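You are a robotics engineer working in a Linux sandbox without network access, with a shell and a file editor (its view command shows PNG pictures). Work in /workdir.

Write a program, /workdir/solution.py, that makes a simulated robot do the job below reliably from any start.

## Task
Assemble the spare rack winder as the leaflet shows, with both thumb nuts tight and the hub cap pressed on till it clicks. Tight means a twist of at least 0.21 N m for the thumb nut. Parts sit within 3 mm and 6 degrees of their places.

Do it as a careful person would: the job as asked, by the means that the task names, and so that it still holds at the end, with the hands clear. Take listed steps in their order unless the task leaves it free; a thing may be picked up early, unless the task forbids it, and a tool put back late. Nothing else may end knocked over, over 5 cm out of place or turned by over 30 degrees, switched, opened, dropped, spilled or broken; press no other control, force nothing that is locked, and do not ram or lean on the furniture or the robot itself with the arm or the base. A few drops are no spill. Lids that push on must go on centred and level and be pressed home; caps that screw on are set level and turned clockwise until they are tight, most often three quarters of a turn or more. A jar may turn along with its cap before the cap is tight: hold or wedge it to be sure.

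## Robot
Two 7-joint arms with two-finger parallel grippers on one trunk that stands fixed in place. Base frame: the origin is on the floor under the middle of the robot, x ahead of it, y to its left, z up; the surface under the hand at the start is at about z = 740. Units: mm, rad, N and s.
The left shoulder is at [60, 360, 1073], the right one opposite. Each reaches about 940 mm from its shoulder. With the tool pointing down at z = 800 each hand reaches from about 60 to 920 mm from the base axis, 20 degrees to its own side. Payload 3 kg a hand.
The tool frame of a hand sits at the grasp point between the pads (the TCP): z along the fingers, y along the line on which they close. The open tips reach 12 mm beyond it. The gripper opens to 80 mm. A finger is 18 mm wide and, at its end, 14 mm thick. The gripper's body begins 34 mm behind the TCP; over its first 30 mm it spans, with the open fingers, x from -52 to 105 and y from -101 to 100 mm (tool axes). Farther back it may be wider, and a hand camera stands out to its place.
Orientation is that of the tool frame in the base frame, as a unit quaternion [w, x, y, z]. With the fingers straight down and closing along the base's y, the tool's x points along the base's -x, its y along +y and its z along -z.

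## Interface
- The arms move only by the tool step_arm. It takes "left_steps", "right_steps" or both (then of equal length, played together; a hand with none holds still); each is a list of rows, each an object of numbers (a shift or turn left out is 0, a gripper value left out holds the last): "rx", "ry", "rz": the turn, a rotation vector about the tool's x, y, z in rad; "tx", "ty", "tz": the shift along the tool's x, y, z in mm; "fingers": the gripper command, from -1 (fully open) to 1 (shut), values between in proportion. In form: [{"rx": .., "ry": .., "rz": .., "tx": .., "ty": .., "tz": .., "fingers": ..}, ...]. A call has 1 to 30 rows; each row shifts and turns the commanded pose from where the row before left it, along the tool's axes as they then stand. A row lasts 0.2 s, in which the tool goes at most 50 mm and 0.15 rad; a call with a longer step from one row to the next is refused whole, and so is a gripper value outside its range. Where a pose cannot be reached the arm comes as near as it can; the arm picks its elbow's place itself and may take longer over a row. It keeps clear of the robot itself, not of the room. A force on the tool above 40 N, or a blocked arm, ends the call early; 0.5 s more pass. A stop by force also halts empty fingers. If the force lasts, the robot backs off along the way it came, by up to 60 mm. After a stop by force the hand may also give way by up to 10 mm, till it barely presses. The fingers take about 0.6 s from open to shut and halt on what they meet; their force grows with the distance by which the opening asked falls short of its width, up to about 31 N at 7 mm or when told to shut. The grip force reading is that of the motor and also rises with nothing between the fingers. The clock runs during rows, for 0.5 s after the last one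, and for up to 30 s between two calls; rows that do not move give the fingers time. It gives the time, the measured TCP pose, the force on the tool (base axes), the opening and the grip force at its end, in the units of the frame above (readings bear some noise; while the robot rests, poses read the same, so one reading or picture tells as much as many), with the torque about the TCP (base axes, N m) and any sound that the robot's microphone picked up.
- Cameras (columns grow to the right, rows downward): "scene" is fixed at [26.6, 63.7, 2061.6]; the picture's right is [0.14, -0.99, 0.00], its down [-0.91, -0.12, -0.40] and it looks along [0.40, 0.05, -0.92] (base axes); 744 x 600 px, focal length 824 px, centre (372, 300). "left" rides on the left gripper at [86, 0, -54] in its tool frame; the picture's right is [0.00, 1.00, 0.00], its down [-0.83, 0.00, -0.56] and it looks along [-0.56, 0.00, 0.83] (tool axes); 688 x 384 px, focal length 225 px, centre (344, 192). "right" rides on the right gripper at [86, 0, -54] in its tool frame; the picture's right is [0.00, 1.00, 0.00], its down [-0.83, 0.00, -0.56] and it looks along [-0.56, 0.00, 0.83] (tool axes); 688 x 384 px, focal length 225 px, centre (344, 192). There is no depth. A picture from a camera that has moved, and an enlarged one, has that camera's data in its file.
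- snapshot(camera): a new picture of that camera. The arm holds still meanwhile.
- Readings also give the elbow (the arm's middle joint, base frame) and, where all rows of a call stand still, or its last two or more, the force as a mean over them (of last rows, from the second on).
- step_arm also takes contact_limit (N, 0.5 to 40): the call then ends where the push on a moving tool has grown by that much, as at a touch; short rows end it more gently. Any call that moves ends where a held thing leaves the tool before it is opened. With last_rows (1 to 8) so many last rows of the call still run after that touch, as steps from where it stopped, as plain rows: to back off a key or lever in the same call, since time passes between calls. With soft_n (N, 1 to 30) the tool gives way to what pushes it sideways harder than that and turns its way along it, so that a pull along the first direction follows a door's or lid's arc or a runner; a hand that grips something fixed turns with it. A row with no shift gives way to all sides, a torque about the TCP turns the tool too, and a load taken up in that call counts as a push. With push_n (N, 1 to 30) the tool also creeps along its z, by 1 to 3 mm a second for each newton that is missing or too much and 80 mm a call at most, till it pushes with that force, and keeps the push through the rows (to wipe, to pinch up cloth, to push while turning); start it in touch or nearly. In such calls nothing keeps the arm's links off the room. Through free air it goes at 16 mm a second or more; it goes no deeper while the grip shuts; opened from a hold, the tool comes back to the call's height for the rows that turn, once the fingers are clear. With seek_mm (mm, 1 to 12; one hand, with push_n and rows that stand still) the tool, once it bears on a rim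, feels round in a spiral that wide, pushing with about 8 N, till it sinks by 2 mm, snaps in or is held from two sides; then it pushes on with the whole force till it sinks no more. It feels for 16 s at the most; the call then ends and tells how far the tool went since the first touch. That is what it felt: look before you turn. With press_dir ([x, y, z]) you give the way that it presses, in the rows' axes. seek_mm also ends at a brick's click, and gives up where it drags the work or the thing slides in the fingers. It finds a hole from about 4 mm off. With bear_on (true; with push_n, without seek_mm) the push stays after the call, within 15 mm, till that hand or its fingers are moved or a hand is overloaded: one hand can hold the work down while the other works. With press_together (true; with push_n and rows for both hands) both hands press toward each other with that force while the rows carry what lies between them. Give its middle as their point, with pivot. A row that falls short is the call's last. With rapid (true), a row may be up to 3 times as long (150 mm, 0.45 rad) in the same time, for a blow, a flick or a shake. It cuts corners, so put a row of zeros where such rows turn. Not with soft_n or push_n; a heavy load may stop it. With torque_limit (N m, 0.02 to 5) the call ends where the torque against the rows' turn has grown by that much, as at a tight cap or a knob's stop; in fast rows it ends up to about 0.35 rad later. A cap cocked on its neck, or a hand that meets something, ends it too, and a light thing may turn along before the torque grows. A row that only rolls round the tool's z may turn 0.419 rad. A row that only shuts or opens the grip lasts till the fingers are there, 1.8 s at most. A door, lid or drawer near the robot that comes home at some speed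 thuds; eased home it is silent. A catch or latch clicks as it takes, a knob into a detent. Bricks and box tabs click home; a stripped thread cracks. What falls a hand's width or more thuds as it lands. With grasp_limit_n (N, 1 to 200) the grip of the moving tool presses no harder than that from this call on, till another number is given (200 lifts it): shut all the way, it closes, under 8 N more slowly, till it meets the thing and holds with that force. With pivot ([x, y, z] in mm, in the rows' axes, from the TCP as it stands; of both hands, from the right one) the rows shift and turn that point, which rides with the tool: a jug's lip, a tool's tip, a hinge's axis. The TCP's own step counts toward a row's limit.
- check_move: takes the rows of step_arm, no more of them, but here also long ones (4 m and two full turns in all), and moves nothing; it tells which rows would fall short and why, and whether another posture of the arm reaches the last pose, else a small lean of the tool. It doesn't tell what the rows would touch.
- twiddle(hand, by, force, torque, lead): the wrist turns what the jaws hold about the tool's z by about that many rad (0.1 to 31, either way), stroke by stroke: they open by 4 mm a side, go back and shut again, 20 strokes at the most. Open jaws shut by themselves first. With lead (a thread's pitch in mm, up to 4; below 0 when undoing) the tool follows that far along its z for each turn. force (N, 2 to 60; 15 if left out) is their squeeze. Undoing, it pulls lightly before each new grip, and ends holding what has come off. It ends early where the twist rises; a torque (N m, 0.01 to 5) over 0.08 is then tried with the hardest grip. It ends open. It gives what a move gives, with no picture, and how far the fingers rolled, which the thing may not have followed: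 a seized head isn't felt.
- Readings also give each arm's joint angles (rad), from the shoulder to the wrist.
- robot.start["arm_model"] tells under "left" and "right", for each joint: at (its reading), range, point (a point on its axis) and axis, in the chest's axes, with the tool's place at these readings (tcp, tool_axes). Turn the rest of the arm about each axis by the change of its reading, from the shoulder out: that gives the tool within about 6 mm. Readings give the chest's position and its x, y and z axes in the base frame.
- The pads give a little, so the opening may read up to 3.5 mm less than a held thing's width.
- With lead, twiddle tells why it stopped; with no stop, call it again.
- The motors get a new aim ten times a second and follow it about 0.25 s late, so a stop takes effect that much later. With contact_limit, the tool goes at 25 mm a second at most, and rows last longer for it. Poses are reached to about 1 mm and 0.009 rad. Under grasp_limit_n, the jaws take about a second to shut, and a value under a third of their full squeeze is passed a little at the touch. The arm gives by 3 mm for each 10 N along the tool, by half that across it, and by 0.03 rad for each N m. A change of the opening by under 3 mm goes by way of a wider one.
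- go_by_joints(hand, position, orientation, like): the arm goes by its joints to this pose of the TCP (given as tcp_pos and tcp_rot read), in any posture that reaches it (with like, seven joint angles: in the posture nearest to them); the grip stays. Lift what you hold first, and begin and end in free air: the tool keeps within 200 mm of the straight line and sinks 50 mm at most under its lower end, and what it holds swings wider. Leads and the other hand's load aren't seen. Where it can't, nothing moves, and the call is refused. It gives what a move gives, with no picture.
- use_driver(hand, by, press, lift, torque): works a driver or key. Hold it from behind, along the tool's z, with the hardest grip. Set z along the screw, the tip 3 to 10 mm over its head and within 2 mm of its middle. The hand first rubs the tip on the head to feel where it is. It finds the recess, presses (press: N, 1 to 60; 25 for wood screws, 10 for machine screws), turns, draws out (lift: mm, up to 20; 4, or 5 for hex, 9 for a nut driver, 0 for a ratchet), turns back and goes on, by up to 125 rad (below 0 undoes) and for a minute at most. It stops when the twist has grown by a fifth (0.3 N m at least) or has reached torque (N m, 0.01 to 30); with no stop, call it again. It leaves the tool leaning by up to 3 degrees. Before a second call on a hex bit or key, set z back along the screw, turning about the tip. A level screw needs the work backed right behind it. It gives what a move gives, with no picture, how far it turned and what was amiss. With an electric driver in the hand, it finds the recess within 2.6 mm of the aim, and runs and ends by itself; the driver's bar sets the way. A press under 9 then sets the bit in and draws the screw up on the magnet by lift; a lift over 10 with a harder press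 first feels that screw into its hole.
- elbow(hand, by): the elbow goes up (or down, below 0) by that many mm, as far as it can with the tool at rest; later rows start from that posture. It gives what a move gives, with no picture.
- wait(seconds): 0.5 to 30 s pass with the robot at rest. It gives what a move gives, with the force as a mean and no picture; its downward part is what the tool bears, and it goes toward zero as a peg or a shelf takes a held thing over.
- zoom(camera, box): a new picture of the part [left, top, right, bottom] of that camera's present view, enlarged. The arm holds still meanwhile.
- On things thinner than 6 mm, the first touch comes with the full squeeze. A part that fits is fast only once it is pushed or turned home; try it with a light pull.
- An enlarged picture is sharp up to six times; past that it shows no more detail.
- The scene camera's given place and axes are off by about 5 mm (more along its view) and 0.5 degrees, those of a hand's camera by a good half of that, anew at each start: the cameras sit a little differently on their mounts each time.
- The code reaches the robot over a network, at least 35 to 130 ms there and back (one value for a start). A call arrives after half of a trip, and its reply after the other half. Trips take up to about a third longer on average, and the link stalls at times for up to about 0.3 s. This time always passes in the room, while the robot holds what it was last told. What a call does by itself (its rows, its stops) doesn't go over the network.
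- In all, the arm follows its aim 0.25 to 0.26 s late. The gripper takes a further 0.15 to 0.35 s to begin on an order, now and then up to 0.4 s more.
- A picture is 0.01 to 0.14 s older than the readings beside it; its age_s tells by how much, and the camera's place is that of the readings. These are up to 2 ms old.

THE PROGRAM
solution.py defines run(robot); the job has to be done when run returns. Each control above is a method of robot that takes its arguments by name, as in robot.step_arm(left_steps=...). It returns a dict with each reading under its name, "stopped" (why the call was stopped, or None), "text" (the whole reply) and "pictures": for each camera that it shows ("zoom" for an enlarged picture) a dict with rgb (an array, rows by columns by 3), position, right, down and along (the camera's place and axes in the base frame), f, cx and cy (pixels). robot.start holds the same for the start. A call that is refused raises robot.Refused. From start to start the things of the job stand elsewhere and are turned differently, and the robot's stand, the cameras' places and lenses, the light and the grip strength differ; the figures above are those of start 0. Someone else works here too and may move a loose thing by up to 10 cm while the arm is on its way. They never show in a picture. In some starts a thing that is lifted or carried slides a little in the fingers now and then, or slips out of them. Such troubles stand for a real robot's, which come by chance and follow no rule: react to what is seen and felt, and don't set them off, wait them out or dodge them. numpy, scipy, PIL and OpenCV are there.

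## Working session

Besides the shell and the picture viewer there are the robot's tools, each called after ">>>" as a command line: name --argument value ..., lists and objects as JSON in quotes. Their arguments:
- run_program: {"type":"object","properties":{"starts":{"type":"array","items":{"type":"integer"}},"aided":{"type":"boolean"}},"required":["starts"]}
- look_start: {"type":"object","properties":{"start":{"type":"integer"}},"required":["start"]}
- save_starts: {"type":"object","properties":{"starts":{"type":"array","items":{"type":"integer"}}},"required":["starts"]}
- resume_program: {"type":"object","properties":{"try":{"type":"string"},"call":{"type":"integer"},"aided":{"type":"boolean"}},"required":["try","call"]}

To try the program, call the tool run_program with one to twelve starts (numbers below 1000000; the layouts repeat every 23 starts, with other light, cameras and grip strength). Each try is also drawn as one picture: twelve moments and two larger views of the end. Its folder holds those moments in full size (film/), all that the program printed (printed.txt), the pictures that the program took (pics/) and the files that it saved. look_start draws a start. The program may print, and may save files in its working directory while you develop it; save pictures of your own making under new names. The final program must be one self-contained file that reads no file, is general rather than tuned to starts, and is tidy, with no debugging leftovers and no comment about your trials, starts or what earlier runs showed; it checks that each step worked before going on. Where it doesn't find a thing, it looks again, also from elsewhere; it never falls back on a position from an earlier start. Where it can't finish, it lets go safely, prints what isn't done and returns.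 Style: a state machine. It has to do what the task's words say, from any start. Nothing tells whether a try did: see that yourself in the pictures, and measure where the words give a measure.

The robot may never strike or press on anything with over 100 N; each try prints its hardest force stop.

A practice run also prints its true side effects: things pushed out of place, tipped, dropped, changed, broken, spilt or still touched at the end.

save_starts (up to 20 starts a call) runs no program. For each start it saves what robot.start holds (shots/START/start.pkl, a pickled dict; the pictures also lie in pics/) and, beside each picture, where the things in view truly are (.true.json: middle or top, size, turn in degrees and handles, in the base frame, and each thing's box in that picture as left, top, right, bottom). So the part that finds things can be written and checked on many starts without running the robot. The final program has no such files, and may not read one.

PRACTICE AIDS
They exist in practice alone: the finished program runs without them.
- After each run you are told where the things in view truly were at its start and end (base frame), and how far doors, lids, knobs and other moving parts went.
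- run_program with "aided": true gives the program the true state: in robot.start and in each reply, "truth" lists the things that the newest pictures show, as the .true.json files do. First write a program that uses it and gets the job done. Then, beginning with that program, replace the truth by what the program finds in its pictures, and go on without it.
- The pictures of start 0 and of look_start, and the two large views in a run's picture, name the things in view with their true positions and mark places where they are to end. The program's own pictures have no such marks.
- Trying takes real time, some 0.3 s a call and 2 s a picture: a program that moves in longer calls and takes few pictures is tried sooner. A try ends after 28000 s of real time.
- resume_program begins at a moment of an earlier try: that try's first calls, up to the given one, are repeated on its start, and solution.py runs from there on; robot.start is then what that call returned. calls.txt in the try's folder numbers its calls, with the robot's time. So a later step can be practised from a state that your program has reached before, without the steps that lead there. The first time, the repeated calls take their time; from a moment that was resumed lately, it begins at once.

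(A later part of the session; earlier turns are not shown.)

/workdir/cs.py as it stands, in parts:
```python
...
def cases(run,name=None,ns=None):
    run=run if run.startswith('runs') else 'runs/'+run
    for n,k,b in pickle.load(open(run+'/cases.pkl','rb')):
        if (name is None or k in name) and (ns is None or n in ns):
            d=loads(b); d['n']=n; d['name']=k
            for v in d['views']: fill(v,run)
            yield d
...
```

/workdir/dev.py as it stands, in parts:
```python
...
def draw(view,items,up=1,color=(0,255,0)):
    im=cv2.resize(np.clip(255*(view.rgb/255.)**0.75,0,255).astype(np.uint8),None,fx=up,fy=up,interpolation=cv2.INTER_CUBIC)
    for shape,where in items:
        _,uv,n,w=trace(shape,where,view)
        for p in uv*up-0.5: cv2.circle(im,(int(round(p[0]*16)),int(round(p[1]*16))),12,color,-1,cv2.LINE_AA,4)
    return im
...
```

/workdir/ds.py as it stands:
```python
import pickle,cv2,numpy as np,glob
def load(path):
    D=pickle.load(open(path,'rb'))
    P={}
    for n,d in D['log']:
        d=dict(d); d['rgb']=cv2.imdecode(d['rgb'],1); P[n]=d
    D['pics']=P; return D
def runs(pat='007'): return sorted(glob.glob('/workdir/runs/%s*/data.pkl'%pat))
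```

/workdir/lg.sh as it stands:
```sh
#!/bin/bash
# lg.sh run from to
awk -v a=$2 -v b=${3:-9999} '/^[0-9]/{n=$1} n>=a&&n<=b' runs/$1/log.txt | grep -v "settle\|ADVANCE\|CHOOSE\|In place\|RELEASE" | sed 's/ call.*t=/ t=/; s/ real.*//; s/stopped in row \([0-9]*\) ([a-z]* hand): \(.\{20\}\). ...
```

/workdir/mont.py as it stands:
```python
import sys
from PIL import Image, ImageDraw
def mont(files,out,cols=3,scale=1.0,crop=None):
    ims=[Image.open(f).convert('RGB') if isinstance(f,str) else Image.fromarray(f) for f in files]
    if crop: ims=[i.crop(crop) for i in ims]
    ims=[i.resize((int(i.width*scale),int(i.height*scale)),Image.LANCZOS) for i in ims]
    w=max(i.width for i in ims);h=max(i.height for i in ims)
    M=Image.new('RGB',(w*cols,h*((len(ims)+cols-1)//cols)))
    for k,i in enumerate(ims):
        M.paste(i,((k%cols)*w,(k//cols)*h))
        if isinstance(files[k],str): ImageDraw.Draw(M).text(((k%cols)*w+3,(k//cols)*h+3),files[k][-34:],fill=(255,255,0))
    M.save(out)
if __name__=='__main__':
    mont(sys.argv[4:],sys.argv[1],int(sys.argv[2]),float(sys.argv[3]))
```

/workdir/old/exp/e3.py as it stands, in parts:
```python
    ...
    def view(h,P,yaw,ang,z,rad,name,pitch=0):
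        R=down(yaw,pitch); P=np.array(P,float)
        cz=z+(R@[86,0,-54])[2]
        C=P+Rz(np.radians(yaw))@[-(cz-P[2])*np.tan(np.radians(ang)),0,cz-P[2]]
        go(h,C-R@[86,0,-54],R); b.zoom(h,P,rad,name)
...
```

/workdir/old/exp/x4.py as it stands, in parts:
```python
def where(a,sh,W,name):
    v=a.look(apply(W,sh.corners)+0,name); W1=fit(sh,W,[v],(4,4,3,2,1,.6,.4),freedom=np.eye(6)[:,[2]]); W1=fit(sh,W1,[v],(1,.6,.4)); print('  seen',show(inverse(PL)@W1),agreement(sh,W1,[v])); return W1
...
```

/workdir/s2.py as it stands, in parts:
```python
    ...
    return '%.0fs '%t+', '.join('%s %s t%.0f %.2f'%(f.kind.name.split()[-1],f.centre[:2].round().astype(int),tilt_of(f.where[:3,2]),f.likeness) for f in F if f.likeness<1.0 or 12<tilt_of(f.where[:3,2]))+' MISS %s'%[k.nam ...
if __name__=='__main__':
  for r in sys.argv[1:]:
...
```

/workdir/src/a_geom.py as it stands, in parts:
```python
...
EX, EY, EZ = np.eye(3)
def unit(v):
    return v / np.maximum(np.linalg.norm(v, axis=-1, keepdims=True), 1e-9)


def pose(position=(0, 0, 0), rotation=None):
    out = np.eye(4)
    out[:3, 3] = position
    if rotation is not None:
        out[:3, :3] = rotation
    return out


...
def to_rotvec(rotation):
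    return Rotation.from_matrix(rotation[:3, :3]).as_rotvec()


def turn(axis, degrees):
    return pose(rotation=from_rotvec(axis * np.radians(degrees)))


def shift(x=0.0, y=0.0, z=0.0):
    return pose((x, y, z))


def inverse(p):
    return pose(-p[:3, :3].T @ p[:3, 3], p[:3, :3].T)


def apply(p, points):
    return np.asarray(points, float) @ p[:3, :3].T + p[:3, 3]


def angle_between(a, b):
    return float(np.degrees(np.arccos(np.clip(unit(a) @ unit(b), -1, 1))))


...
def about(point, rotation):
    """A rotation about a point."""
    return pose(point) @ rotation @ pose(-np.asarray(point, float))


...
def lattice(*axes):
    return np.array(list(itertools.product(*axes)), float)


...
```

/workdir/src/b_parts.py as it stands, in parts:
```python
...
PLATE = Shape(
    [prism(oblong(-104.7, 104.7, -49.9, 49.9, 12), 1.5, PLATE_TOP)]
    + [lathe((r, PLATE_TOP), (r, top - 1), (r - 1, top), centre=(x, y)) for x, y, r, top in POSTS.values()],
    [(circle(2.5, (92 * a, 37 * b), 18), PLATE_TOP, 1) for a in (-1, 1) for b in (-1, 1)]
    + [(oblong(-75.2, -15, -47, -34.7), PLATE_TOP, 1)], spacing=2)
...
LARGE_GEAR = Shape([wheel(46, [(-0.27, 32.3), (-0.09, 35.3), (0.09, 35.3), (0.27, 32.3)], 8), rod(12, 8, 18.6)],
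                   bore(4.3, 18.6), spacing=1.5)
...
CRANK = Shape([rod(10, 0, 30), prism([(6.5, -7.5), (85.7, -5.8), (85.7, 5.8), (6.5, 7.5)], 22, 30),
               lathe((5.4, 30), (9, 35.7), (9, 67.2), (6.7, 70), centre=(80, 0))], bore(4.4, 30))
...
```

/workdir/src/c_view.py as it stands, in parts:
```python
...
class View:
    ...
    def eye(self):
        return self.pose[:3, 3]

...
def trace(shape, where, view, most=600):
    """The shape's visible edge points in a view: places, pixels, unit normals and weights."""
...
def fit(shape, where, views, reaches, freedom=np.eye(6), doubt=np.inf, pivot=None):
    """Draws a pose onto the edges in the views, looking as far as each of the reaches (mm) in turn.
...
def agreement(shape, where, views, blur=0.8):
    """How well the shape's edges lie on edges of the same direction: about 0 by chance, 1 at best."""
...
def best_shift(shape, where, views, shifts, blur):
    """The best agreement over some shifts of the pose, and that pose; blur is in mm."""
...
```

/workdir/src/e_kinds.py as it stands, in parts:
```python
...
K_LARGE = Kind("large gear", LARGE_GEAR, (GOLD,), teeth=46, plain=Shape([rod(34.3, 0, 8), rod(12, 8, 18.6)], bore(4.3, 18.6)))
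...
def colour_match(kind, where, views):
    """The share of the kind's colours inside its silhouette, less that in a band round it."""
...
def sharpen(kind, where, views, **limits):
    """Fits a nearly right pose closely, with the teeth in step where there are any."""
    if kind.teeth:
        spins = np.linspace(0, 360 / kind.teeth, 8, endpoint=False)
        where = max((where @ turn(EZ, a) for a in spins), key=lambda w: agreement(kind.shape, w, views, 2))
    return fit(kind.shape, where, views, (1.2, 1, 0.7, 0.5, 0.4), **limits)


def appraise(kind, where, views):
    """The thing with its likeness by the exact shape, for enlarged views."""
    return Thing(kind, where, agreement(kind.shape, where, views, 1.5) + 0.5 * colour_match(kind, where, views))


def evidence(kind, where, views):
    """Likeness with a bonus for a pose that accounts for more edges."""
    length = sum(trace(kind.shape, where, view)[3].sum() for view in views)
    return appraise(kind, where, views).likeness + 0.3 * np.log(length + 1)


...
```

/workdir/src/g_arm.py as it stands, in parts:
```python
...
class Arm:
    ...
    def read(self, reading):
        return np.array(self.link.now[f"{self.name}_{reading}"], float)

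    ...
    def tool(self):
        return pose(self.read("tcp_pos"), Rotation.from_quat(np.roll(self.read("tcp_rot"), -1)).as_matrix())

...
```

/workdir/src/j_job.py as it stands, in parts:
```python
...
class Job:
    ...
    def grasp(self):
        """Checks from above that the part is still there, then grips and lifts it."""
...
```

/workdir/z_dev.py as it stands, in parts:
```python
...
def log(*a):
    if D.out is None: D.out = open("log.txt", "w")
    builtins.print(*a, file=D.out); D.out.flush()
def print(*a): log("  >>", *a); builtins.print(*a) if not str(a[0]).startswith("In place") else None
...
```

```bash
cd /workdir; W=700 ./lg.sh 019_start1 0 | head -30; cat v/m1.txt
```

```text
112 SCREW [thumb nut on the left stud] t=764
 plate p427 moved [0.1 0.2] yaw -90.11 m0.75
114 CHECK [thumb nut on the left stud] t=776
 plate p434 moved [0.1 0.1] yaw -90.04 m0.73
 mounted p433 [-72. 0. 74.4] t[-0. 0.] y0.7 L0.02
 mounted p436 [-72. -0. 75.6] t[-0. -0.] y0.3 L-0.00
 mounted p438 [-72. 0. 75.1] t[-0. -0.] y1.2 L0.00
 >> The thumb nut on the left stud does not show.
115 SURVEY [thumb nut on the left stud] t=786
 found 10s cap [ 579 -344] t4 1.23, nut [516 89] t1 1.27, nut [ 444 -241] t2 1.20, handle [ 757 -120] t97 0.83 MISSING []
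117 INSPECT [thumb nut on the left stud] t=823
 examine p467 thumb nut [515.8 88.8 740.1] t[-0.3 0.1] y-147.8 off 0.4 L1.11
 examine p467 small gear [519.4 96.1 754.9] t98 y-47.3 off 7.4 L0.44
118 PLAN [thumb nut on the left stud] t=840
 grasp left c2 lean0 op43 h0 [516. 89. 758.] tilt0 tw60 st454
119 GRASP [thumb nut on the left stud] t=840
 loose p470 [-0.1 0.1] L1.08
120 CARRY [thumb nut on the left stud] t=855
 held p474 d [-0.2 0.2 -0. ] r [ 0.1 -0.5 -0.2] L1.07 op26.8
 placing c2 [618. 92. 827.] tilt0 tw68 st533 part [618.3 92.2 809.5] t[ 0. -0.] y-135.0
121 ALIGN [thumb nut on the left stud] t=858
 held p477 d [0.1 0. 0. ] r [-0.1 0.4 -0.3] L1.02 op26.8
 plate p478 moved [-0.1 0.1] yaw -89.90 m0.72
122 INSERT [thumb nut on the left stud] t=861
 at [-72.1 0.2 70.6] t[0.1 0.4] y-45.0 F [-0.8 -0.7 1.8]
124 CHECK [thumb nut on the left stud] t=864
 plate p485 moved [-0.4 0.4] yaw -90.03 m0.79
 mounted p484 [-72. -0. 70.8] t[ 0. -0.] y0.5 L1.11
125 SCREW [thumb nut on the left stud] t=866
 plate p487 moved [0.3 0. ] yaw -89.90 m0.75
('cover plate', 'absent') 0.10/44.14 -0.05/17.13 0.08/33.87 0.08/44.91
('cover plate', 'present') 0.69/0.69 0.69/0.69 0.67/0.67 0.69/0.69
('crank handle', 'absent') 0.15/19.53 -0.02/1.00 0.17/7.11
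('crank handle', 'present') 0.49/0.49 0.49/0.49 0.09/0.09 0.04/-0.02 0.05/0.12
('hub cap', 'absent') 0.04/1.33 -0.01/0.73 -0.02/8.47
('hub cap', 'present') 0.86/0.86 0.86/0.86 0.84/0.84
('large gear', 'absent') -0.01/0.19 -0.01/7.35 -0.07/0.07 0.03/0.25
('large gear', 'present') 0.22/0.22 0.21/0.19 0.21/0.21 0.20/0.20 0.19/0.19 0.19/0.19 0.20/0.24 0.23/0.23
('pawl', 'absent') 0.07/18.01 0.07/4.03 0.08/0.36 0.08/0.62 0.11/14.26 0.07/-0.25
('pawl', 'present') 0.73/0.73 0.75/0.75 0.74/0.74 0.75/0.75
('ratchet wheel', 'present') 0.46/0.46 0.43/0.38 0.42/0.39 0.50/0.50 0.37/0.24 0.44/0.54 0.48/0.48 0.38/0.29 0.34/0.26 0.46/0.46 0.45/0.46 0.39/0.30 0.34/0.34 0.34/0.34 0.39/0.50 0.43/0.43 0.34/0.25 0.30/0.21
('small gear', 'absent') 0.15/51.51 0.03/0.15 0.00/52.25 0.07/7.30
('small gear', 'present') 0.54/0.54 0.40/0.22 0.44/0.50 0.53/0.53 0.52/0.52 0.50/0.50 0.50/0.49 0.52/0.55
('spacer sleeve', 'absent') 0.08/10.16 0.08/57.76 -0.06/0.70 -0.11/30.93 -0.06/0.20 -0.02/34.83 -0.07/0.70 -0.15/1.42
('spacer sleeve', 'present') 0.65/0.65 0.65/0.65 0.55/0.55 0.49/0.39 0.57/0.69 0.49/0.49 0.59/0.64 0.63/0.63 0.65/0.65 0.74/0.74 0.66/0.66 0.50/0.50 0.57/0.57 0.65/0.75
('thumb nut', 'absent') 0.13/6.77 0.03/1.36 0.14/6.89 0.01/-0.05 0.13/5.76 0.06/3.67 0.14/6.86 0.06/1.59
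('thumb nut', 'present') 0.66/0.66 0.62/0.62 0.64/0.64 0.66/0.66 0.60/0.60 0.64/0.64 0.67/0.67
('wire drum', 'absent') 0.02/57.20 0.43/-2.46 0.12/-1.04 0.45/-2.26 -0.05/57.67 0.38/-4.07 0.03/20.00 0.31/-2.36
('wire drum', 'present') 0.64/0.64 0.59/0.59 0.57/0.54 0.58/0.60 0.68/0.68 0.60/0.60 0.61/0.62 0.64/0.64 0.63/0.63 0.62/0.62 0.55/0.55 0.54/0.52 0.57/0.63
```

```bash
cd /workdir && W=900 ./lg.sh 019_start1 125 | grep -v "plate p\|mounted p\|joint\|elbow\|chest\|right_\|tcp_rot"
```

```text
125 SCREW [thumb nut on the left stud] t=866
 stop: r11 the torque grew by t [617.9 98.5 820.9] [1.3 1.4 0. ]
126 TIGHTEN [thumb nut on the left stud] t=985
 open yaw 152.46 Tz -0.010 F [-1.1 0.7 -0.2] op 39.6 gf 0.1
 shut yaw 152.46 Tz 0.050 F [-0.2 0.1 -1.3] op 25.7 gf 22.5
 slip 151.2:0.19 150.5:0.18 149.1:0.18 148.1:0.21 146.8:0.17 145.6:0.22 144.5:0.25 143.4:0.21 142.4:0.26 141.4:0.26 140.3:0.23 139.1:0.24 137.8:0.26 136.8:0.26 135.7:0.24 134.4:0.30 133.3:0.28 132.0:0.28 130.9:0.24 129.8:0.23 128.7:0.25 127.5:0.22 126.3:0.21 125.3:0.20
 shut yaw 152.46 Tz -0.020 F [-1. 1.4 0.5] op 27.0 gf 21.4
 stop: r9 the torque grew by t [617.6 98.2 820.9] [-0.1 0.5 0.8]
 limit 0.25 True yaw 140.01 Tz -0.140 F [-0.1 0.5 0.8] op 25.8 gf 22.2
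 shut yaw 152.46 Tz 0.030 F [-0.4 -1.3 -0.6] op 26.9 gf 21.8
 stop: r10 the torque grew by t [617.5 98.5 821. ] [-0.5 0.9 -0.3]
 limit 0.32 True yaw 139.65 Tz -0.030 F [-0.5 0.9 -0.3] op 25.4 gf 22.3
 shut yaw 152.46 Tz -0.030 F [ 0.4 -0.5 0.3] op 27.0 gf 22.5
 limit 0.45 False yaw 125.74 Tz 0.230 F [-0.2 -0.4 -0.1] op 27.2 gf 21.9
 undone yaw 151.18 Tz -0.010 F [-0.9 0.6 -0.3] op 25.7 gf 22.0
 grow 149.6:0.04 147.0:-0.02 144.3:-0.04 141.4:-0.03 138.5:-0.03 135.3:0.03 132.4:0.05 129.9:0.03 126.7:0.00 124.0:-0.01 121.4:0.00 118.4:0.05 115.4:0.07 112.6:0.07 110.1:0.21 107.2:0.17 104.3:0.23 101.4:0.26 98.8:0.28 95.6:0.32 93.2:0.38 90.3:0.33 87.2:0.27 84.5:0.24 81.5:0.19 78.6:0.18 75.7:0.14 72.8:0.09 69.9:0.07 66.9:0.02 63.8:0.04 61.0:-0.03 58.2:-0.05 55.3:-0.10 52.2:-0.11 50.3:0.23
 stop: the twist at the wrist rose to the torque asked for [617.6 97.8 821.8] [ 0.7 -0.1 0.1]
clock: 1087.2
left_tcp_pos: [617.6, 97.8, 821.8]
left_force: [0.7, -0.1, 0.1]
left_mean force: [-0.07, 0.0, 0.09]
left_wrist_torque: [-0.03, 0.04, 0.02]
left_opening: 41.6
left_grip_force: 0.1
fingers rolled: 1.292
strokes: 2
stopped: the twist at the wrist rose to the torque asked for
 twiddled yaw 93.40 Tz 0.020 F [ 0.7 -0.1 0.1] op 41.6 gf 0.1
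clock: 1098.9
left_tcp_pos: [618.2, 98.5, 821.2]
left_force: [0.2, 0.0, 0.2]
left_mean force: [-0.16, 0.11, 0.3]
left_wrist_torque: [0.02, 0.03, 0.04]
left_opening: 40.8
left_grip_force: 0.1
fingers rolled: 1.501
strokes: 2
 twiddled yaw 46.67 Tz 0.040 F [0.2 0. 0.2] op 40.8 gf 0.1
 F [0.2 0. 0.2] Tz 0.04 fastened False
 >> Not done: thumb nut on the left stud.
 >> Not done: thumb nut on the right stud.
 >> Not done: crank handle on the shaft.
 >> Not done: hub cap on the shaft.
```

```bash
cd /workdir && export OMP_NUM_THREADS=1 && cat > hv.py <<'E'
"""python hv.py run kind n1 n2 ... : draws the cases"""
from cs import *
def tile(v,items,size=(460,380)):
    im=draw(v,items); s=min(size[0]/im.shape[1],size[1]/im.shape[0]); im=cv2.resize(im,None,fx=s,fy=s,interpolation=cv2.INTER_AREA)
    out=np.zeros((size[1],size[0],3),np.uint8); out[:im.shape[0],:im.shape[1]]=im[:size[1],:size[0]]; cv2.putText(out,'p%d'%v.n,(5,18),0,0.6,(255,255,0),2); return out
def sheet(ims,cols=3,f='v/a.png'):
    ims=ims+[ims[0]*0]*(-len(ims)%cols); cv2.imwrite(f,np.vstack([np.hstack(ims[i:i+cols]) for i in range(0,len(ims),cols)])[...,::-1])
if __name__=='__main__':
    ims=[]; seen=set()
    for d in list(cases(sys.argv[1],sys.argv[2].split(','),[int(a) for a in sys.argv[3:]]))[::-1]:
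        r=d['result']; it=[(PLATE,r[0])] if d['name']=='plate' else [t.body for t in r] if d['name']=='survey' else [(r.kind.shape,r.where)]
        for v in d['views'][::-1]:
            if v.n not in seen: seen.add(v.n); ims.append(tile(v,it))
    sheet(ims[::-1],4 if len(ims)>6 else 3)
E
python hv.py 018_start5 held,loose,plate 154 155 156 165 166
```

```text
(no output)
```

View /workdir/v/a.png

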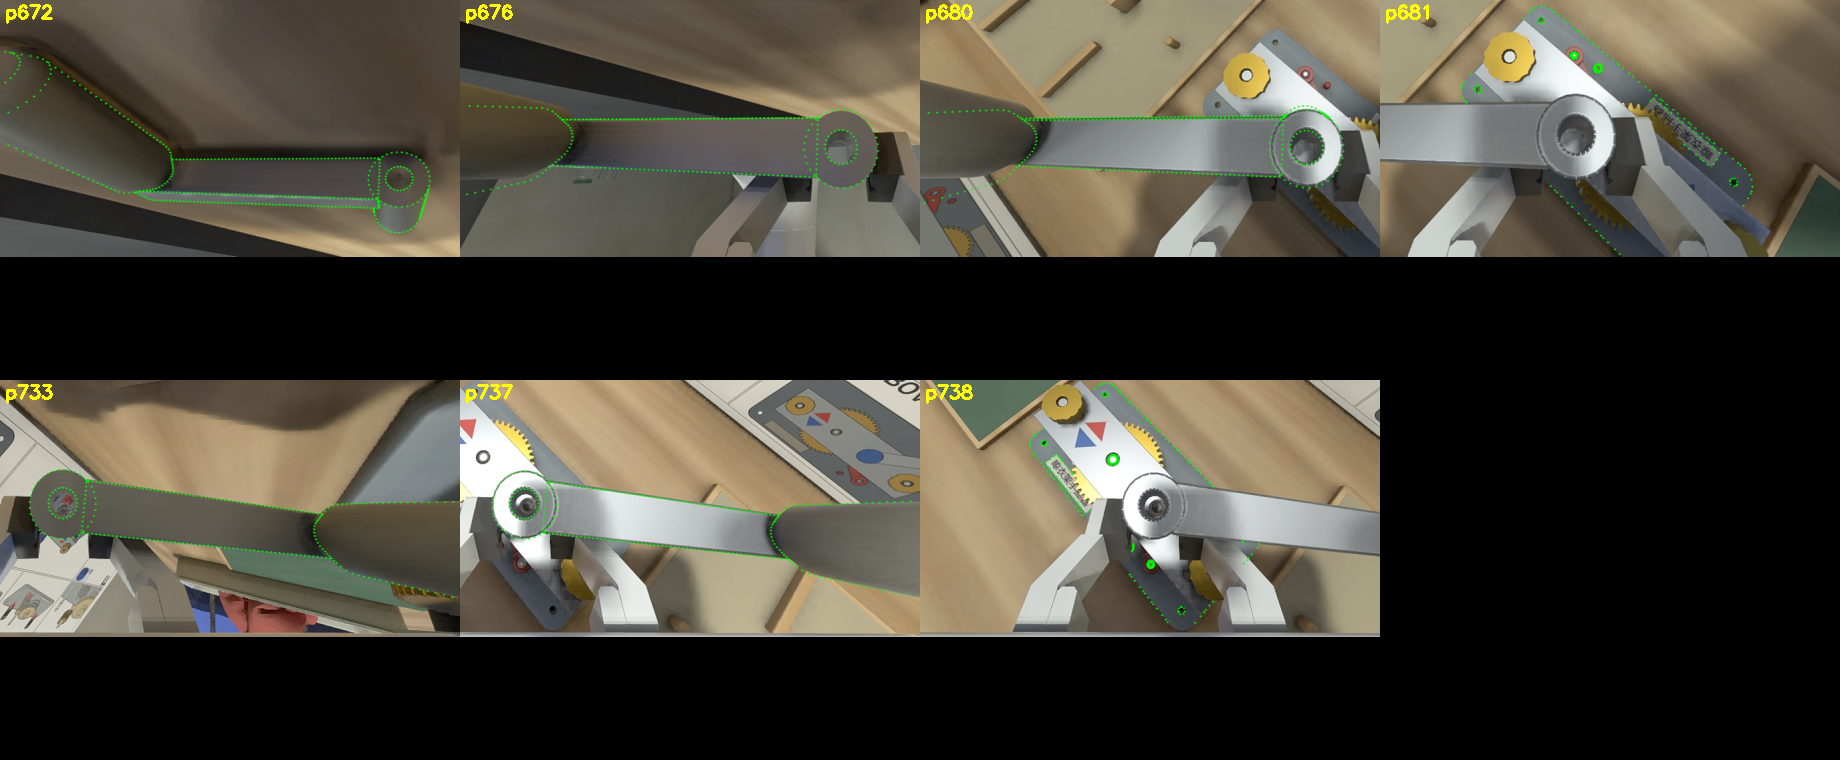

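```bash
cd /workdir && export OMP_NUM_THREADS=1 && cat > h1.py <<'E'
from hv import *
ims=[]
for d in cases('018_start5',['held'],[155,156]):
    kind,g,v=d['kind'],d['grasp'],d['views'][0]; axes=v.tool[:3,:3]; guess=v.tool@g.held; pivot=apply(guess,g.hold.point)
    slides=lattice(range(-10,11,2),[0],range(-8,13,2))@axes.T; R=[]
    for a in range(-40,41,5):
        s,W=best_shift(kind.plain,about(pivot,turn(axes[:,1],a))@guess,[v],slides,1)
        at=apply(W,g.hold.point); lim=dict(freedom=np.kron(np.eye(2),axes),doubt=np.array([2,0.5,2,0.015,0.04,0.05]),pivot=at)
        W=sharpen(kind,fit(kind.plain,W,[v],(2,2,1.5),**lim),[v],**lim); h=inverse(v.tool)@W
        print(a,'%.2f'%s,apply(h,g.hold.point),np.degrees(to_rotvec(h@inverse(g.held))),'%.2f %.2f'%(agreement(kind.shape,W,[v],1.5),evidence(kind,W,[v]))); R.append((agreement(kind.shape,W,[v],1.5),W))
    ims.append(tile(v,[(kind.shape,max(R,key=by_cost)[1])],(700,400)))
sheet(ims,2)
E
python h1.py
```

```text
-40 0.19 [-1.82  0.41  0.29] [  0.04 -39.72  -0.23] 0.20 2.08
-35 0.22 [-2.73  0.44  1.66] [ -0.06 -35.79  -0.32] 0.21 2.11
-30 0.25 [-2.33  0.47  2.25] [  0.04 -30.58  -0.26] 0.24 2.15
-25 0.26 [0.01 0.57 1.05] [ -0.13 -26.24  -0.31] 0.28 2.12
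-20 0.24 [1.51 0.49 0.87] [ -0.39 -21.23  -0.31] 0.32 2.11
-15 0.29 [2.94 0.48 1.66] [ -0.57 -13.74  -0.47] 0.38 2.07
-10 0.37 [4.53 0.22 2.11] [-0.42 -7.62 -0.27] 0.54 2.17
-5 0.43 [6.57 0.06 2.71] [-0.5  -1.23 -0.71] 0.60 2.14
0 0.46 [5.81 0.05 3.78] [-0.06 -0.19 -0.12] 0.62 2.17
5 0.27 [5.63 0.09 4.43] [-0.07  1.21 -0.03] 0.62 2.17
10 0.28 [8.47 0.05 5.96] [-0.11 10.56 -0.53] 0.56 2.24
15 0.26 [ 8.69 -0.01  5.91] [-0.07 11.02 -0.49] 0.56 2.25
20 0.24 [ 8.83 -0.12  6.03] [ 0.17 11.83 -0.2 ] 0.55 2.25
25 0.22 [9.12 0.14 7.5 ] [-0.01 17.45 -0.94] 0.48 2.23
30 0.19 [11.63 -0.    7.74] [-0.12 23.   -1.05] 0.37 2.13
35 0.17 [13.22  0.02  8.15] [-0.1  27.44 -1.44] 0.32 2.08
40 0.15 [14.96 -0.1   8.42] [-0.23 34.07 -0.84] 0.21 1.98
-40 0.21 [-1.69  0.4   1.92] [  0.44 -39.59   0.38] 0.25 2.18
-35 0.24 [-0.47  0.44  1.89] [  0.01 -34.44   0.24] 0.28 2.19
-30 0.25 [1.02 0.2  1.88] [ -0.05 -28.8    0.44] 0.36 2.27
-25 0.27 [3.28 0.33 2.14] [ -0.6  -20.65   0.05] 0.53 2.49
-20 0.36 [3.29 0.09 3.92] [  0.48 -15.76   0.57] 0.63 2.60
-15 0.28 [ 3.91 -0.21  5.16] [  1.02 -11.43   1.08] 0.66 2.57
-10 0.30 [ 4.17 -0.18  5.17] [  0.78 -10.82   0.88] 0.66 2.58
-5 0.27 [ 4.49 -0.15  5.99] [ 0.7  -7.84  0.88] 0.61 2.53
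0 0.26 [ 6.2  -0.13  6.66] [ 0.65 -1.25  1.09] 0.55 2.48
5 0.23 [ 7.48 -0.08  6.4 ] [0.23 1.07 0.67] 0.59 2.58
10 0.21 [8.11 0.07 6.95] [ 0.06  3.65 -0.06] 0.55 2.55
15 0.21 [11.52  0.14  8.98] [ 0.15 14.75 -0.25] 0.42 2.41
20 0.19 [12.81 -0.19  9.  ] [ 0.45 17.46  0.46] 0.41 2.41
25 0.15 [15.59 -0.22  8.51] [ 0.59 21.59  0.57] 0.37 2.37
30 0.12 [12.48 -0.1  10.83] [-0.04 30.42 -0.49] 0.22 2.24
35 0.11 [14.8  -0.14 10.64] [ 0.22 37.69 -1.48] 0.23 2.23
40 0.11 [16.89 -0.33 10.02] [ 0.25 41.89 -1.61] 0.23 2.23
```

View /workdir/v/a.png

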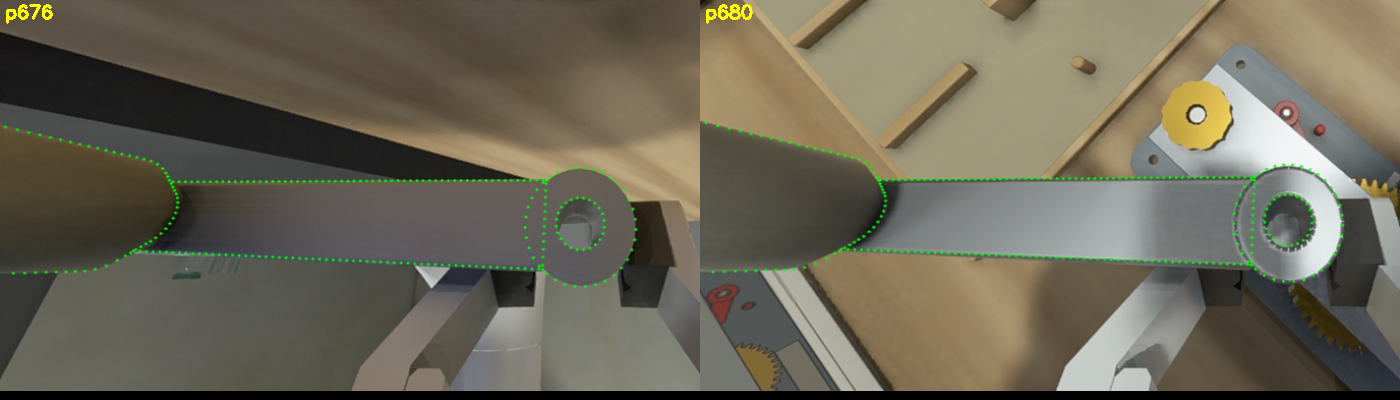

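```bash
cd /workdir && export OMP_NUM_THREADS=1 && cat > h2.py <<'E'
from hv import *
def cands(kind,grasp,view,angles):
    axes, views = view.tool[:3, :3], [view]
    guess = view.tool @ grasp.held
    pivot = apply(guess, grasp.hold.point)
    limits = dict(freedom=np.kron(np.eye(2), axes), doubt=np.array([2, 0.5, 2, 0.015, 0.04, 0.05]))
    slides = lattice(range(-8, 9, 2), [0], range(-6, 13, 2)) @ axes.T
    starts = [best_shift(kind.plain, about(pivot, turn(axes[:, 1], a)) @ guess, views, slides, 1)[1] for a in angles]
    def settled(start):
        at = apply(start, grasp.hold.point)
        return sharpen(kind, fit(kind.plain, start, views, (2, 2, 1.5), pivot=at, **limits), views, pivot=at, **limits)
    out=[]
    for W in map(settled,[guess]+starts):
        out.append((W,agreement(kind.shape,W,views,1.5),colour_match(kind,W,views),np.log(trace(kind.shape,W,view)[3].sum()+1),np.linalg.norm(apply(W, grasp.hold.point) - pivot),angle_between(W[:3, 2], guess[:3, 2]),agreement(kind.plain,W,views,1.5)))
    return out
rng=np.random.default_rng(0); R=[]
for r in sys.argv[2:]:
    for d in cases(r,['held']):
        kind,g,v=d['kind'],d['grasp'],d['views'][0]
        base=cands(kind,g,v,(0,-10,10)); T=max(base,key=lambda c:c[1]-0.005*c[4]-0.002*c[5]); T0=T[0]
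        h=inverse(v.tool)@T0; P=[]
        for k in range(2):
            e=shift(rng.uniform(-4,4),0,rng.uniform(-8,2))@about(apply(h,g.hold.point),turn(EY,rng.uniform(-20,20)*k))
            P.append(cands(kind,g._replace(held=e@h),v,(0,-7,7,-14,14,-22,22,-32,32)))
        R.append((r,d['n'],kind.name,T,[base]+P))
pickle.dump(R,open(sys.argv[1],'wb'))
E
(python h2.py v/h2a.pkl 018_start0 018_start1 &  python h2.py v/h2b.pkl 018_start3 018_start5; wait); cat > h3.py <<'E'
from dev import *
R=pickle.load(open('v/h2a.pkl','rb'))+pickle.load(open('v/h2b.pkl','rb'))
for name,f in dict(old=lambda c:c[1]+.5*c[2]+.3*c[3]-.01*c[4]-.004*c[5],ag=lambda c:c[1]-.003*c[4]-.001*c[5],agc=lambda c:c[1]+.25*c[2]-.003*c[4]-.001*c[5],agl=lambda c:c[1]+.1*c[3]-.003*c[4]-.001*c[5]).items():
    out={}
    for r,n,k,T,P in R:
        for i,p in enumerate(P):
            W=max(p,key=f)[0]; e=inverse(T[0])@W
            out.setdefault(k,[[],[],[]])[i].append((np.linalg.norm(e[:2,3]),abs(e[2,3]),angle_between(e[:3,2],EZ)))
    print(name)
    for k,o in out.items(): print('  %-14s'%k,len(o[0]),*['xy%.1f/%.1f z%.1f t%.1f |'%(np.median(x,0)[0],*np.max(x,0)) for x in o])
E
python h3.py
```

```text
old
  ratchet wheel  12 xy0.0/0.6 z0.5 t0.4 | xy0.3/3.3 z5.6 t6.4 | xy0.5/2.7 z15.2 t5.0 |
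  pawl           8 xy0.0/0.3 z1.3 t3.7 | xy0.3/0.5 z1.0 t2.9 | xy0.2/2.0 z4.7 t5.9 |
  wire drum      16 xy0.0/0.0 z0.0 t0.0 | xy0.4/6.6 z2.2 t2.0 | xy0.7/5.1 z5.7 t8.3 |
  large gear     8 xy0.0/0.0 z0.0 t0.0 | xy1.1/7.6 z3.1 t6.5 | xy1.1/6.1 z5.7 t17.2 |
  small gear     8 xy0.0/0.4 z0.2 t0.2 | xy0.3/3.4 z7.2 t0.4 | xy0.5/3.5 z3.2 t7.1 |
  spacer sleeve  16 xy0.0/0.1 z0.2 t0.6 | xy0.1/2.6 z3.1 t5.2 | xy0.3/4.7 z3.4 t15.5 |
  cover plate    12 xy0.0/0.0 z0.0 t0.0 | xy0.6/2.8 z1.1 t0.4 | xy3.2/7.8 z9.7 t13.1 |
  thumb nut      14 xy0.0/0.0 z0.0 t0.0 | xy0.5/1.9 z0.8 t1.0 | xy0.5/2.2 z1.2 t1.7 |
  crank handle   12 xy0.0/6.5 z2.9 t14.5 | xy0.7/25.3 z3.6 t16.0 | xy1.0/22.5 z7.8 t17.4 |
  hub cap        6 xy0.0/0.0 z0.0 t0.0 | xy0.3/0.7 z0.5 t1.5 | xy0.4/3.3 z1.8 t9.6 |
ag
  ratchet wheel  12 xy0.0/0.0 z0.0 t0.0 | xy0.3/3.3 z5.6 t6.4 | xy0.7/2.7 z5.7 t5.1 |
  pawl           8 xy0.0/0.0 z0.0 t0.0 | xy0.3/0.5 z1.0 t2.9 | xy0.1/2.0 z4.7 t5.9 |
  wire drum      16 xy0.0/0.0 z0.0 t0.0 | xy0.4/6.6 z2.2 t2.0 | xy0.6/5.1 z5.7 t10.6 |
  large gear     8 xy0.0/0.0 z0.0 t0.0 | xy1.1/6.1 z5.8 t6.5 | xy1.1/6.1 z5.7 t17.2 |
  small gear     8 xy0.0/0.0 z0.0 t0.0 | xy0.3/3.4 z7.2 t0.4 | xy0.5/6.5 z3.8 t2.8 |
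  spacer sleeve  16 xy0.0/0.0 z0.0 t0.0 | xy0.1/1.7 z1.6 t5.2 | xy0.3/3.9 z3.2 t11.5 |
  cover plate    12 xy0.0/0.0 z0.0 t0.0 | xy0.6/2.8 z1.1 t0.4 | xy2.4/7.8 z6.6 t11.7 |
  thumb nut      14 xy0.0/0.0 z0.0 t0.0 | xy0.5/1.9 z0.8 t1.0 | xy0.4/2.2 z1.2 t1.7 |
  crank handle   12 xy0.0/0.0 z0.0 t0.0 | xy0.2/25.3 z3.6 t16.0 | xy0.5/22.5 z3.6 t17.4 |
  hub cap        6 xy0.0/0.0 z0.0 t0.0 | xy0.3/0.7 z0.5 t1.5 | xy0.4/3.3 z1.8 t9.6 |
agc
  ratchet wheel  12 xy0.0/0.6 z0.5 t0.4 | xy0.3/3.3 z5.6 t6.4 | xy0.7/2.7 z5.7 t5.1 |
  pawl           8 xy0.0/0.0 z0.0 t0.0 | xy0.3/0.5 z1.0 t2.9 | xy0.1/2.0 z4.7 t5.9 |
  wire drum      16 xy0.0/0.0 z0.0 t0.0 | xy0.4/6.6 z2.2 t2.0 | xy0.7/5.1 z5.7 t8.3 |
  large gear     8 xy0.0/0.0 z0.0 t0.0 | xy1.1/6.1 z5.8 t6.5 | xy1.1/6.1 z5.7 t17.2 |
  small gear     8 xy0.0/0.0 z0.0 t0.0 | xy0.3/3.4 z7.2 t0.4 | xy0.5/6.5 z3.8 t2.8 |
  spacer sleeve  16 xy0.0/0.1 z0.1 t0.1 | xy0.1/1.7 z1.6 t5.2 | xy0.3/3.9 z3.2 t11.5 |
  cover plate    12 xy0.0/0.0 z0.0 t0.0 | xy0.6/2.8 z1.1 t0.4 | xy3.2/7.8 z9.7 t13.1 |
  thumb nut      14 xy0.0/0.0 z0.0 t0.0 | xy0.5/1.9 z0.8 t1.0 | xy0.4/2.2 z1.2 t1.7 |
  crank handle   12 xy0.0/0.0 z0.0 t0.0 | xy0.2/25.3 z3.6 t16.0 | xy0.5/22.5 z3.6 t17.4 |
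  hub cap        6 xy0.0/0.0 z0.0 t0.0 | xy0.3/0.7 z0.5 t1.5 | xy0.4/3.3 z1.8 t9.6 |
agl
  ratchet wheel  12 xy0.0/0.0 z0.0 t0.0 | xy0.3/3.3 z5.6 t6.4 | xy0.7/7.7 z5.7 t15.8 |
  pawl           8 xy0.0/0.0 z0.0 t0.0 | xy0.3/0.5 z1.0 t2.9 | xy0.2/2.0 z4.7 t5.9 |
  wire drum      16 xy0.0/0.0 z0.0 t0.0 | xy0.4/6.6 z2.2 t2.0 | xy0.6/5.1 z5.7 t10.6 |
  large gear     8 xy0.0/0.0 z0.0 t0.0 | xy1.1/6.1 z5.8 t6.5 | xy1.1/6.1 z5.7 t17.2 |
  small gear     8 xy0.0/0.0 z0.0 t0.0 | xy0.3/3.4 z7.2 t0.4 | xy0.5/6.5 z3.8 t2.8 |
  spacer sleeve  16 xy0.0/0.1 z0.1 t0.1 | xy0.1/1.7 z1.6 t5.2 | xy0.3/3.9 z3.2 t11.5 |
  cover plate    12 xy0.0/0.0 z0.0 t0.0 | xy0.6/2.8 z1.1 t0.4 | xy2.4/7.8 z6.6 t11.7 |
  thumb nut      14 xy0.0/0.0 z0.0 t0.0 | xy0.5/1.9 z0.8 t1.0 | xy0.4/2.2 z1.2 t1.7 |
  crank handle   12 xy0.0/0.0 z0.0 t0.0 | xy0.3/25.3 z3.6 t16.0 | xy0.5/22.5 z3.6 t17.4 |
  hub cap        6 xy0.0/0.0 z0.0 t0.0 | xy0.3/0.7 z0.5 t1.5 | xy0.4/3.3 z1.8 t9.6 |
```

```bash
cd /workdir && export OMP_NUM_THREADS=1 && cat > h4.py <<'E'
from hv import *
exec(open('hnew.py').read())
def one(a):
    r,part=a
    rng=np.random.default_rng(0); R=[]; TT={(x[0],x[1]):x[3][0] for x in pickle.load(open('v/h2a.pkl','rb'))+pickle.load(open('v/h2b.pkl','rb'))}
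    for d in cases(r,['held']):
        if d['n']%2!=part: continue
        kind,g,v=d['kind'],d['grasp'],d['views'][0]; T0=TT[(r,d['n'])]
        h=inverse(v.tool)@T0; P=[]
        for k in range(3):
            e=shift(rng.uniform(-4,4),0,rng.uniform(-8,2))@about(apply(h,g.hold.point),turn(EY,rng.uniform(-20,20)*(k-1))) if k else np.eye(4)
            t=time.time(); W=follow_held(kind,g._replace(held=e@h),v).where; e=inverse(T0)@W
            P.append((np.linalg.norm(e[:2,3]),abs(e[2,3]),angle_between(e[:3,2],EZ),agreement(kind.shape,W,[v],1.5)-agreement(kind.shape,T0,[v],1.5),time.time()-t,W))
        R.append((r,d['n'],kind.name,T0,P))
    return R
import multiprocessing as mp
R=sum(mp.Pool(2).map(one,[(r,int(sys.argv[1])) for r in ('018_start0','018_start1','018_start3','018_start5')]),[])
pickle.dump(R,open('v/h4.pkl','wb')); out={}
for r,n,k,T,P in R: out.setdefault(k,[]).append([p[:5] for p in P])
for k,o in out.items():
    o=np.array(o); print('  %-14s'%k,len(o),*['xy%.1f/%.1f z%.1f t%.1f |'%(np.median(x,0)[0],*np.max(x,0)[:3]) for x in o.swapaxes(0,1)],'%.1fs'%o[...,4].mean(),' '.join('%.1f(%+.2f)'%(x[0],x[3]) for x in o.reshape(-1,5) if x[0]>1.5))
E
cat > hnew.py <<'E'
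def follow_held(kind, grasp, view):
    """The held part. It may have slid between the pads, or turned about the line on which they close."""
    axes, views = view.tool[:3, :3], [view]
    guess = view.tool @ grasp.held
    pivot = apply(guess, grasp.hold.point)
    across = unit(np.cross(axes[:, 1], pivot - view.eye))
    deeper, slides = np.cross(across, axes[:, 1]), np.arange(-12, 12.5, 0.75)[:, None] * across
    starts = [best_shift(kind.plain, pose(depth * deeper) @ about(pivot, turn(axes[:, 1], angle)) @ guess, views, slides, 0.5)
              for depth in (-8, -4, 0, 4, 8) for angle in range(-32, 33, 4)]
    starts = [guess] + [start for _, start in sorted(starts, key=lambda entry: -entry[0])[:6]]

    def settled(start):
        limits = dict(freedom=np.kron(np.eye(2), axes), doubt=np.array([4, 0.5, 4, 0.015, 0.1, 0.05]),
                      pivot=apply(start, grasp.hold.point))
        return sharpen(kind, fit(kind.plain, start, views, (2, 1.5, 1.5, 1), **limits), views, **limits)

    def merit(where):
        slid = np.linalg.norm(apply(where, grasp.hold.point) - pivot)
        return agreement(kind.shape, where, views, 1.5) - 0.003 * slid - 0.001 * angle_between(where[:3, 2], guess[:3, 2])

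    return appraise(kind, max(map(settled, starts), key=merit), views)
E
time python h4.py 0
```

```text
  ratchet wheel  6 xy0.1/0.4 z0.3 t0.4 | xy0.1/0.7 z0.5 t1.3 | xy0.5/6.8 z2.9 t16.3 | 0.9s 6.8(-0.27)
  pawl           4 xy0.1/0.5 z0.8 t1.4 | xy0.1/0.5 z0.8 t1.4 | xy0.2/0.2 z1.0 t2.0 | 0.6s 
  wire drum      8 xy0.1/0.7 z0.5 t0.1 | xy0.1/0.4 z0.2 t1.0 | xy0.1/0.5 z0.2 t0.8 | 0.8s 
  large gear     4 xy0.3/0.8 z0.5 t0.6 | xy0.4/1.3 z3.5 t10.2 | xy0.7/1.3 z2.1 t6.7 | 1.0s 
  small gear     4 xy0.0/0.1 z0.1 t0.1 | xy0.7/1.7 z4.1 t13.2 | xy0.1/0.5 z2.5 t12.2 | 0.9s 1.7(-0.28)
  spacer sleeve  8 xy0.1/0.2 z0.3 t0.8 | xy0.1/0.2 z0.3 t0.7 | xy0.0/0.2 z0.3 t0.8 | 0.6s 
  cover plate    7 xy0.0/0.6 z0.2 t0.2 | xy0.0/0.6 z0.2 t0.3 | xy0.0/0.6 z0.2 t0.2 | 0.7s 
  thumb nut      7 xy0.1/0.3 z0.2 t0.3 | xy0.2/0.5 z0.3 t0.4 | xy0.2/0.3 z0.2 t0.2 | 0.6s 
  crank handle   6 xy0.4/1.2 z1.5 t3.9 | xy0.5/1.1 z1.5 t3.9 | xy0.4/1.1 z0.6 t2.2 | 0.7s 
  hub cap        3 xy0.1/0.1 z0.1 t0.1 | xy0.0/0.3 z0.1 t1.5 | xy0.1/0.1 z0.1 t0.1 | 0.4s 
real	1m7.582s
user	2m4.561s
sys	0m1.465s
```

```bash
cd /workdir && export OMP_NUM_THREADS=1 && cat > hnew.py <<'E'
def follow_held(kind, grasp, view):
    """The held part. It may have slid between the pads, or turned about the line on which they close."""
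    axes, views = view.tool[:3, :3], [view]
    guess = view.tool @ grasp.held
    pivot = apply(guess, grasp.hold.point)
    across = unit(np.cross(axes[:, 1], pivot - view.eye))
    deeper, slides = np.cross(across, axes[:, 1]), np.arange(-12, 12.5, 0.75)[:, None] * across

    def settled(start):
        limits = dict(freedom=np.kron(np.eye(2), axes), doubt=np.array([4, 0.5, 4, 0.015, 0.1, 0.05]),
                      pivot=apply(start, grasp.hold.point))
        return sharpen(kind, fit(kind.plain, start, views, (2, 1.5, 1.5, 1), **limits), views, **limits)

    def merit(where):
        slid, turned = np.linalg.norm(apply(where, grasp.hold.point) - pivot), angle_between(where[:3, 2], guess[:3, 2])
        return agreement(kind.shape, where, views, 1.5) - 0.003 * slid - 0.001 * turned

    where = guess
    for shape, most in ((kind.plain, 32), (kind.shape, 20)):
        tries = [pose(depth * deeper) @ about(apply(where, grasp.hold.point), turn(axes[:, 1], angle)) @ where
                 for depth in (-8, -4, 0, 4, 8) for angle in range(-most, most + 1, 4)]
        starts = best_of([best_shift(shape, start, views, slides, 0.5) for start in tries], 6)
        where = max(map(settled, [where] + starts), key=merit)
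    return appraise(kind, where, views)
def best_of(scored, count):
    """The poses with the highest scores among (score, pose) pairs."""
    return [where for _, where in sorted(scored, key=lambda entry: -entry[0])[:count]]
E
python h4.py 0; python h4.py 1
```

```text
  ratchet wheel  6 xy0.1/0.5 z0.5 t1.1 | xy0.1/0.7 z0.6 t1.2 | xy0.3/1.0 z2.2 t2.7 | 1.8s 
  pawl           4 xy0.1/0.5 z0.8 t1.4 | xy0.1/0.5 z0.8 t1.4 | xy0.1/0.5 z0.8 t1.4 | 1.0s 
  wire drum      8 xy0.1/0.6 z0.3 t0.6 | xy0.1/0.7 z0.4 t0.6 | xy0.1/0.7 z0.4 t0.6 | 1.5s 
  large gear     4 xy0.6/1.1 z1.4 t2.4 | xy0.3/0.5 z2.4 t2.6 | xy0.2/0.6 z1.1 t1.4 | 1.9s 
  small gear     4 xy0.3/0.4 z0.2 t0.2 | xy0.3/0.6 z0.4 t0.3 | xy0.3/0.4 z0.2 t0.3 | 1.6s 
  spacer sleeve  8 xy0.1/0.2 z0.3 t0.8 | xy0.1/0.2 z0.4 t0.8 | xy0.1/0.2 z0.4 t0.8 | 1.0s 
  cover plate    7 xy0.0/0.6 z0.2 t0.2 | xy0.0/0.6 z0.2 t0.2 | xy0.0/0.6 z0.2 t0.2 | 1.3s 
  thumb nut      7 xy0.1/0.4 z0.2 t0.3 | xy0.1/0.4 z0.2 t0.3 | xy0.3/0.4 z0.3 t0.4 | 1.1s 
  crank handle   6 xy0.3/0.8 z2.0 t2.7 | xy0.6/0.9 z1.9 t2.0 | xy0.4/0.8 z0.8 t2.7 | 1.5s 
  hub cap        3 xy0.0/0.1 z0.1 t0.1 | xy0.1/0.1 z0.1 t0.2 | xy0.1/0.1 z0.1 t0.1 | 1.0s 
  ratchet wheel  6 xy0.1/0.5 z2.3 t1.4 | xy0.1/0.5 z0.3 t2.3 | xy0.2/7.6 z2.6 t17.0 | 1.8s 7.6(-0.17)
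  pawl           4 xy0.1/0.2 z0.6 t2.2 | xy0.1/0.2 z0.6 t2.3 | xy0.1/0.2 z0.8 t3.0 | 1.1s 
  wire drum      8 xy0.1/0.8 z0.8 t1.0 | xy0.1/0.8 z0.8 t1.0 | xy0.1/0.8 z0.8 t1.0 | 1.5s 
  large gear     4 xy0.2/0.9 z1.3 t1.6 | xy0.9/1.1 z1.4 t2.1 | xy0.6/1.1 z1.5 t2.1 | 2.0s 
  small gear     4 xy0.0/0.2 z0.1 t0.1 | xy0.4/0.7 z0.4 t0.2 | xy0.3/0.7 z0.5 t0.2 | 1.6s 
  spacer sleeve  8 xy0.0/0.1 z0.2 t0.6 | xy0.1/0.3 z0.3 t0.7 | xy0.1/0.3 z0.3 t0.6 | 1.0s 
  cover plate    5 xy0.0/0.6 z0.2 t0.5 | xy0.0/0.7 z0.2 t0.6 | xy0.0/0.6 z0.2 t0.7 | 1.3s 
  thumb nut      7 xy0.1/0.5 z0.3 t0.4 | xy0.2/0.5 z0.3 t0.4 | xy0.2/0.5 z0.3 t0.4 | 1.1s 
  crank handle   6 xy0.1/37.2 z4.3 t17.9 | xy0.1/24.9 z3.7 t16.2 | xy0.4/22.0 z3.5 t16.1 | 1.5s 1.8(+0.05) 37.2(+0.22) 24.9(+0.14) 22.0(+0.13)
  hub cap        3 xy0.0/0.1 z0.1 t0.1 | xy0.0/0.1 z0.1 t0.1 | xy0.0/0.1 z0.1 t0.1 | 0.9s 
```

```bash
cd /workdir && export OMP_NUM_THREADS=1 && python - <<'E'
from hv import *
R=pickle.load(open('v/h4.pkl','rb')); ims=[]
for r,n,k,T,P in R:
    if max(p[0] for p in P)>10:
        v=next(cases(r,['held'],[n]))['views'][0]; print(r,n)
        ims+=[tile(v,[(CRANK,W)],(620,400)) for W in (T,P[0][5],P[1][5])]
ims=ims[:3]
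for r,n,k,T,P in [x for x in R if x[2]=='large gear'][:2]:
    v=next(cases(r,['held'],[n]))['views'][0]; ims.append(tile(v,[(LARGE_GEAR,P[0][5])],(620,400)))
d=[d for d in cases('018_start0',['mounted']) if d['step'].kind is K_LARGE][0]; ims.append(tile(d['views'][0],[(LARGE_GEAR,d['result'].where)],(620,400)))
sheet(ims)
E
```

```text
018_start3 169
```

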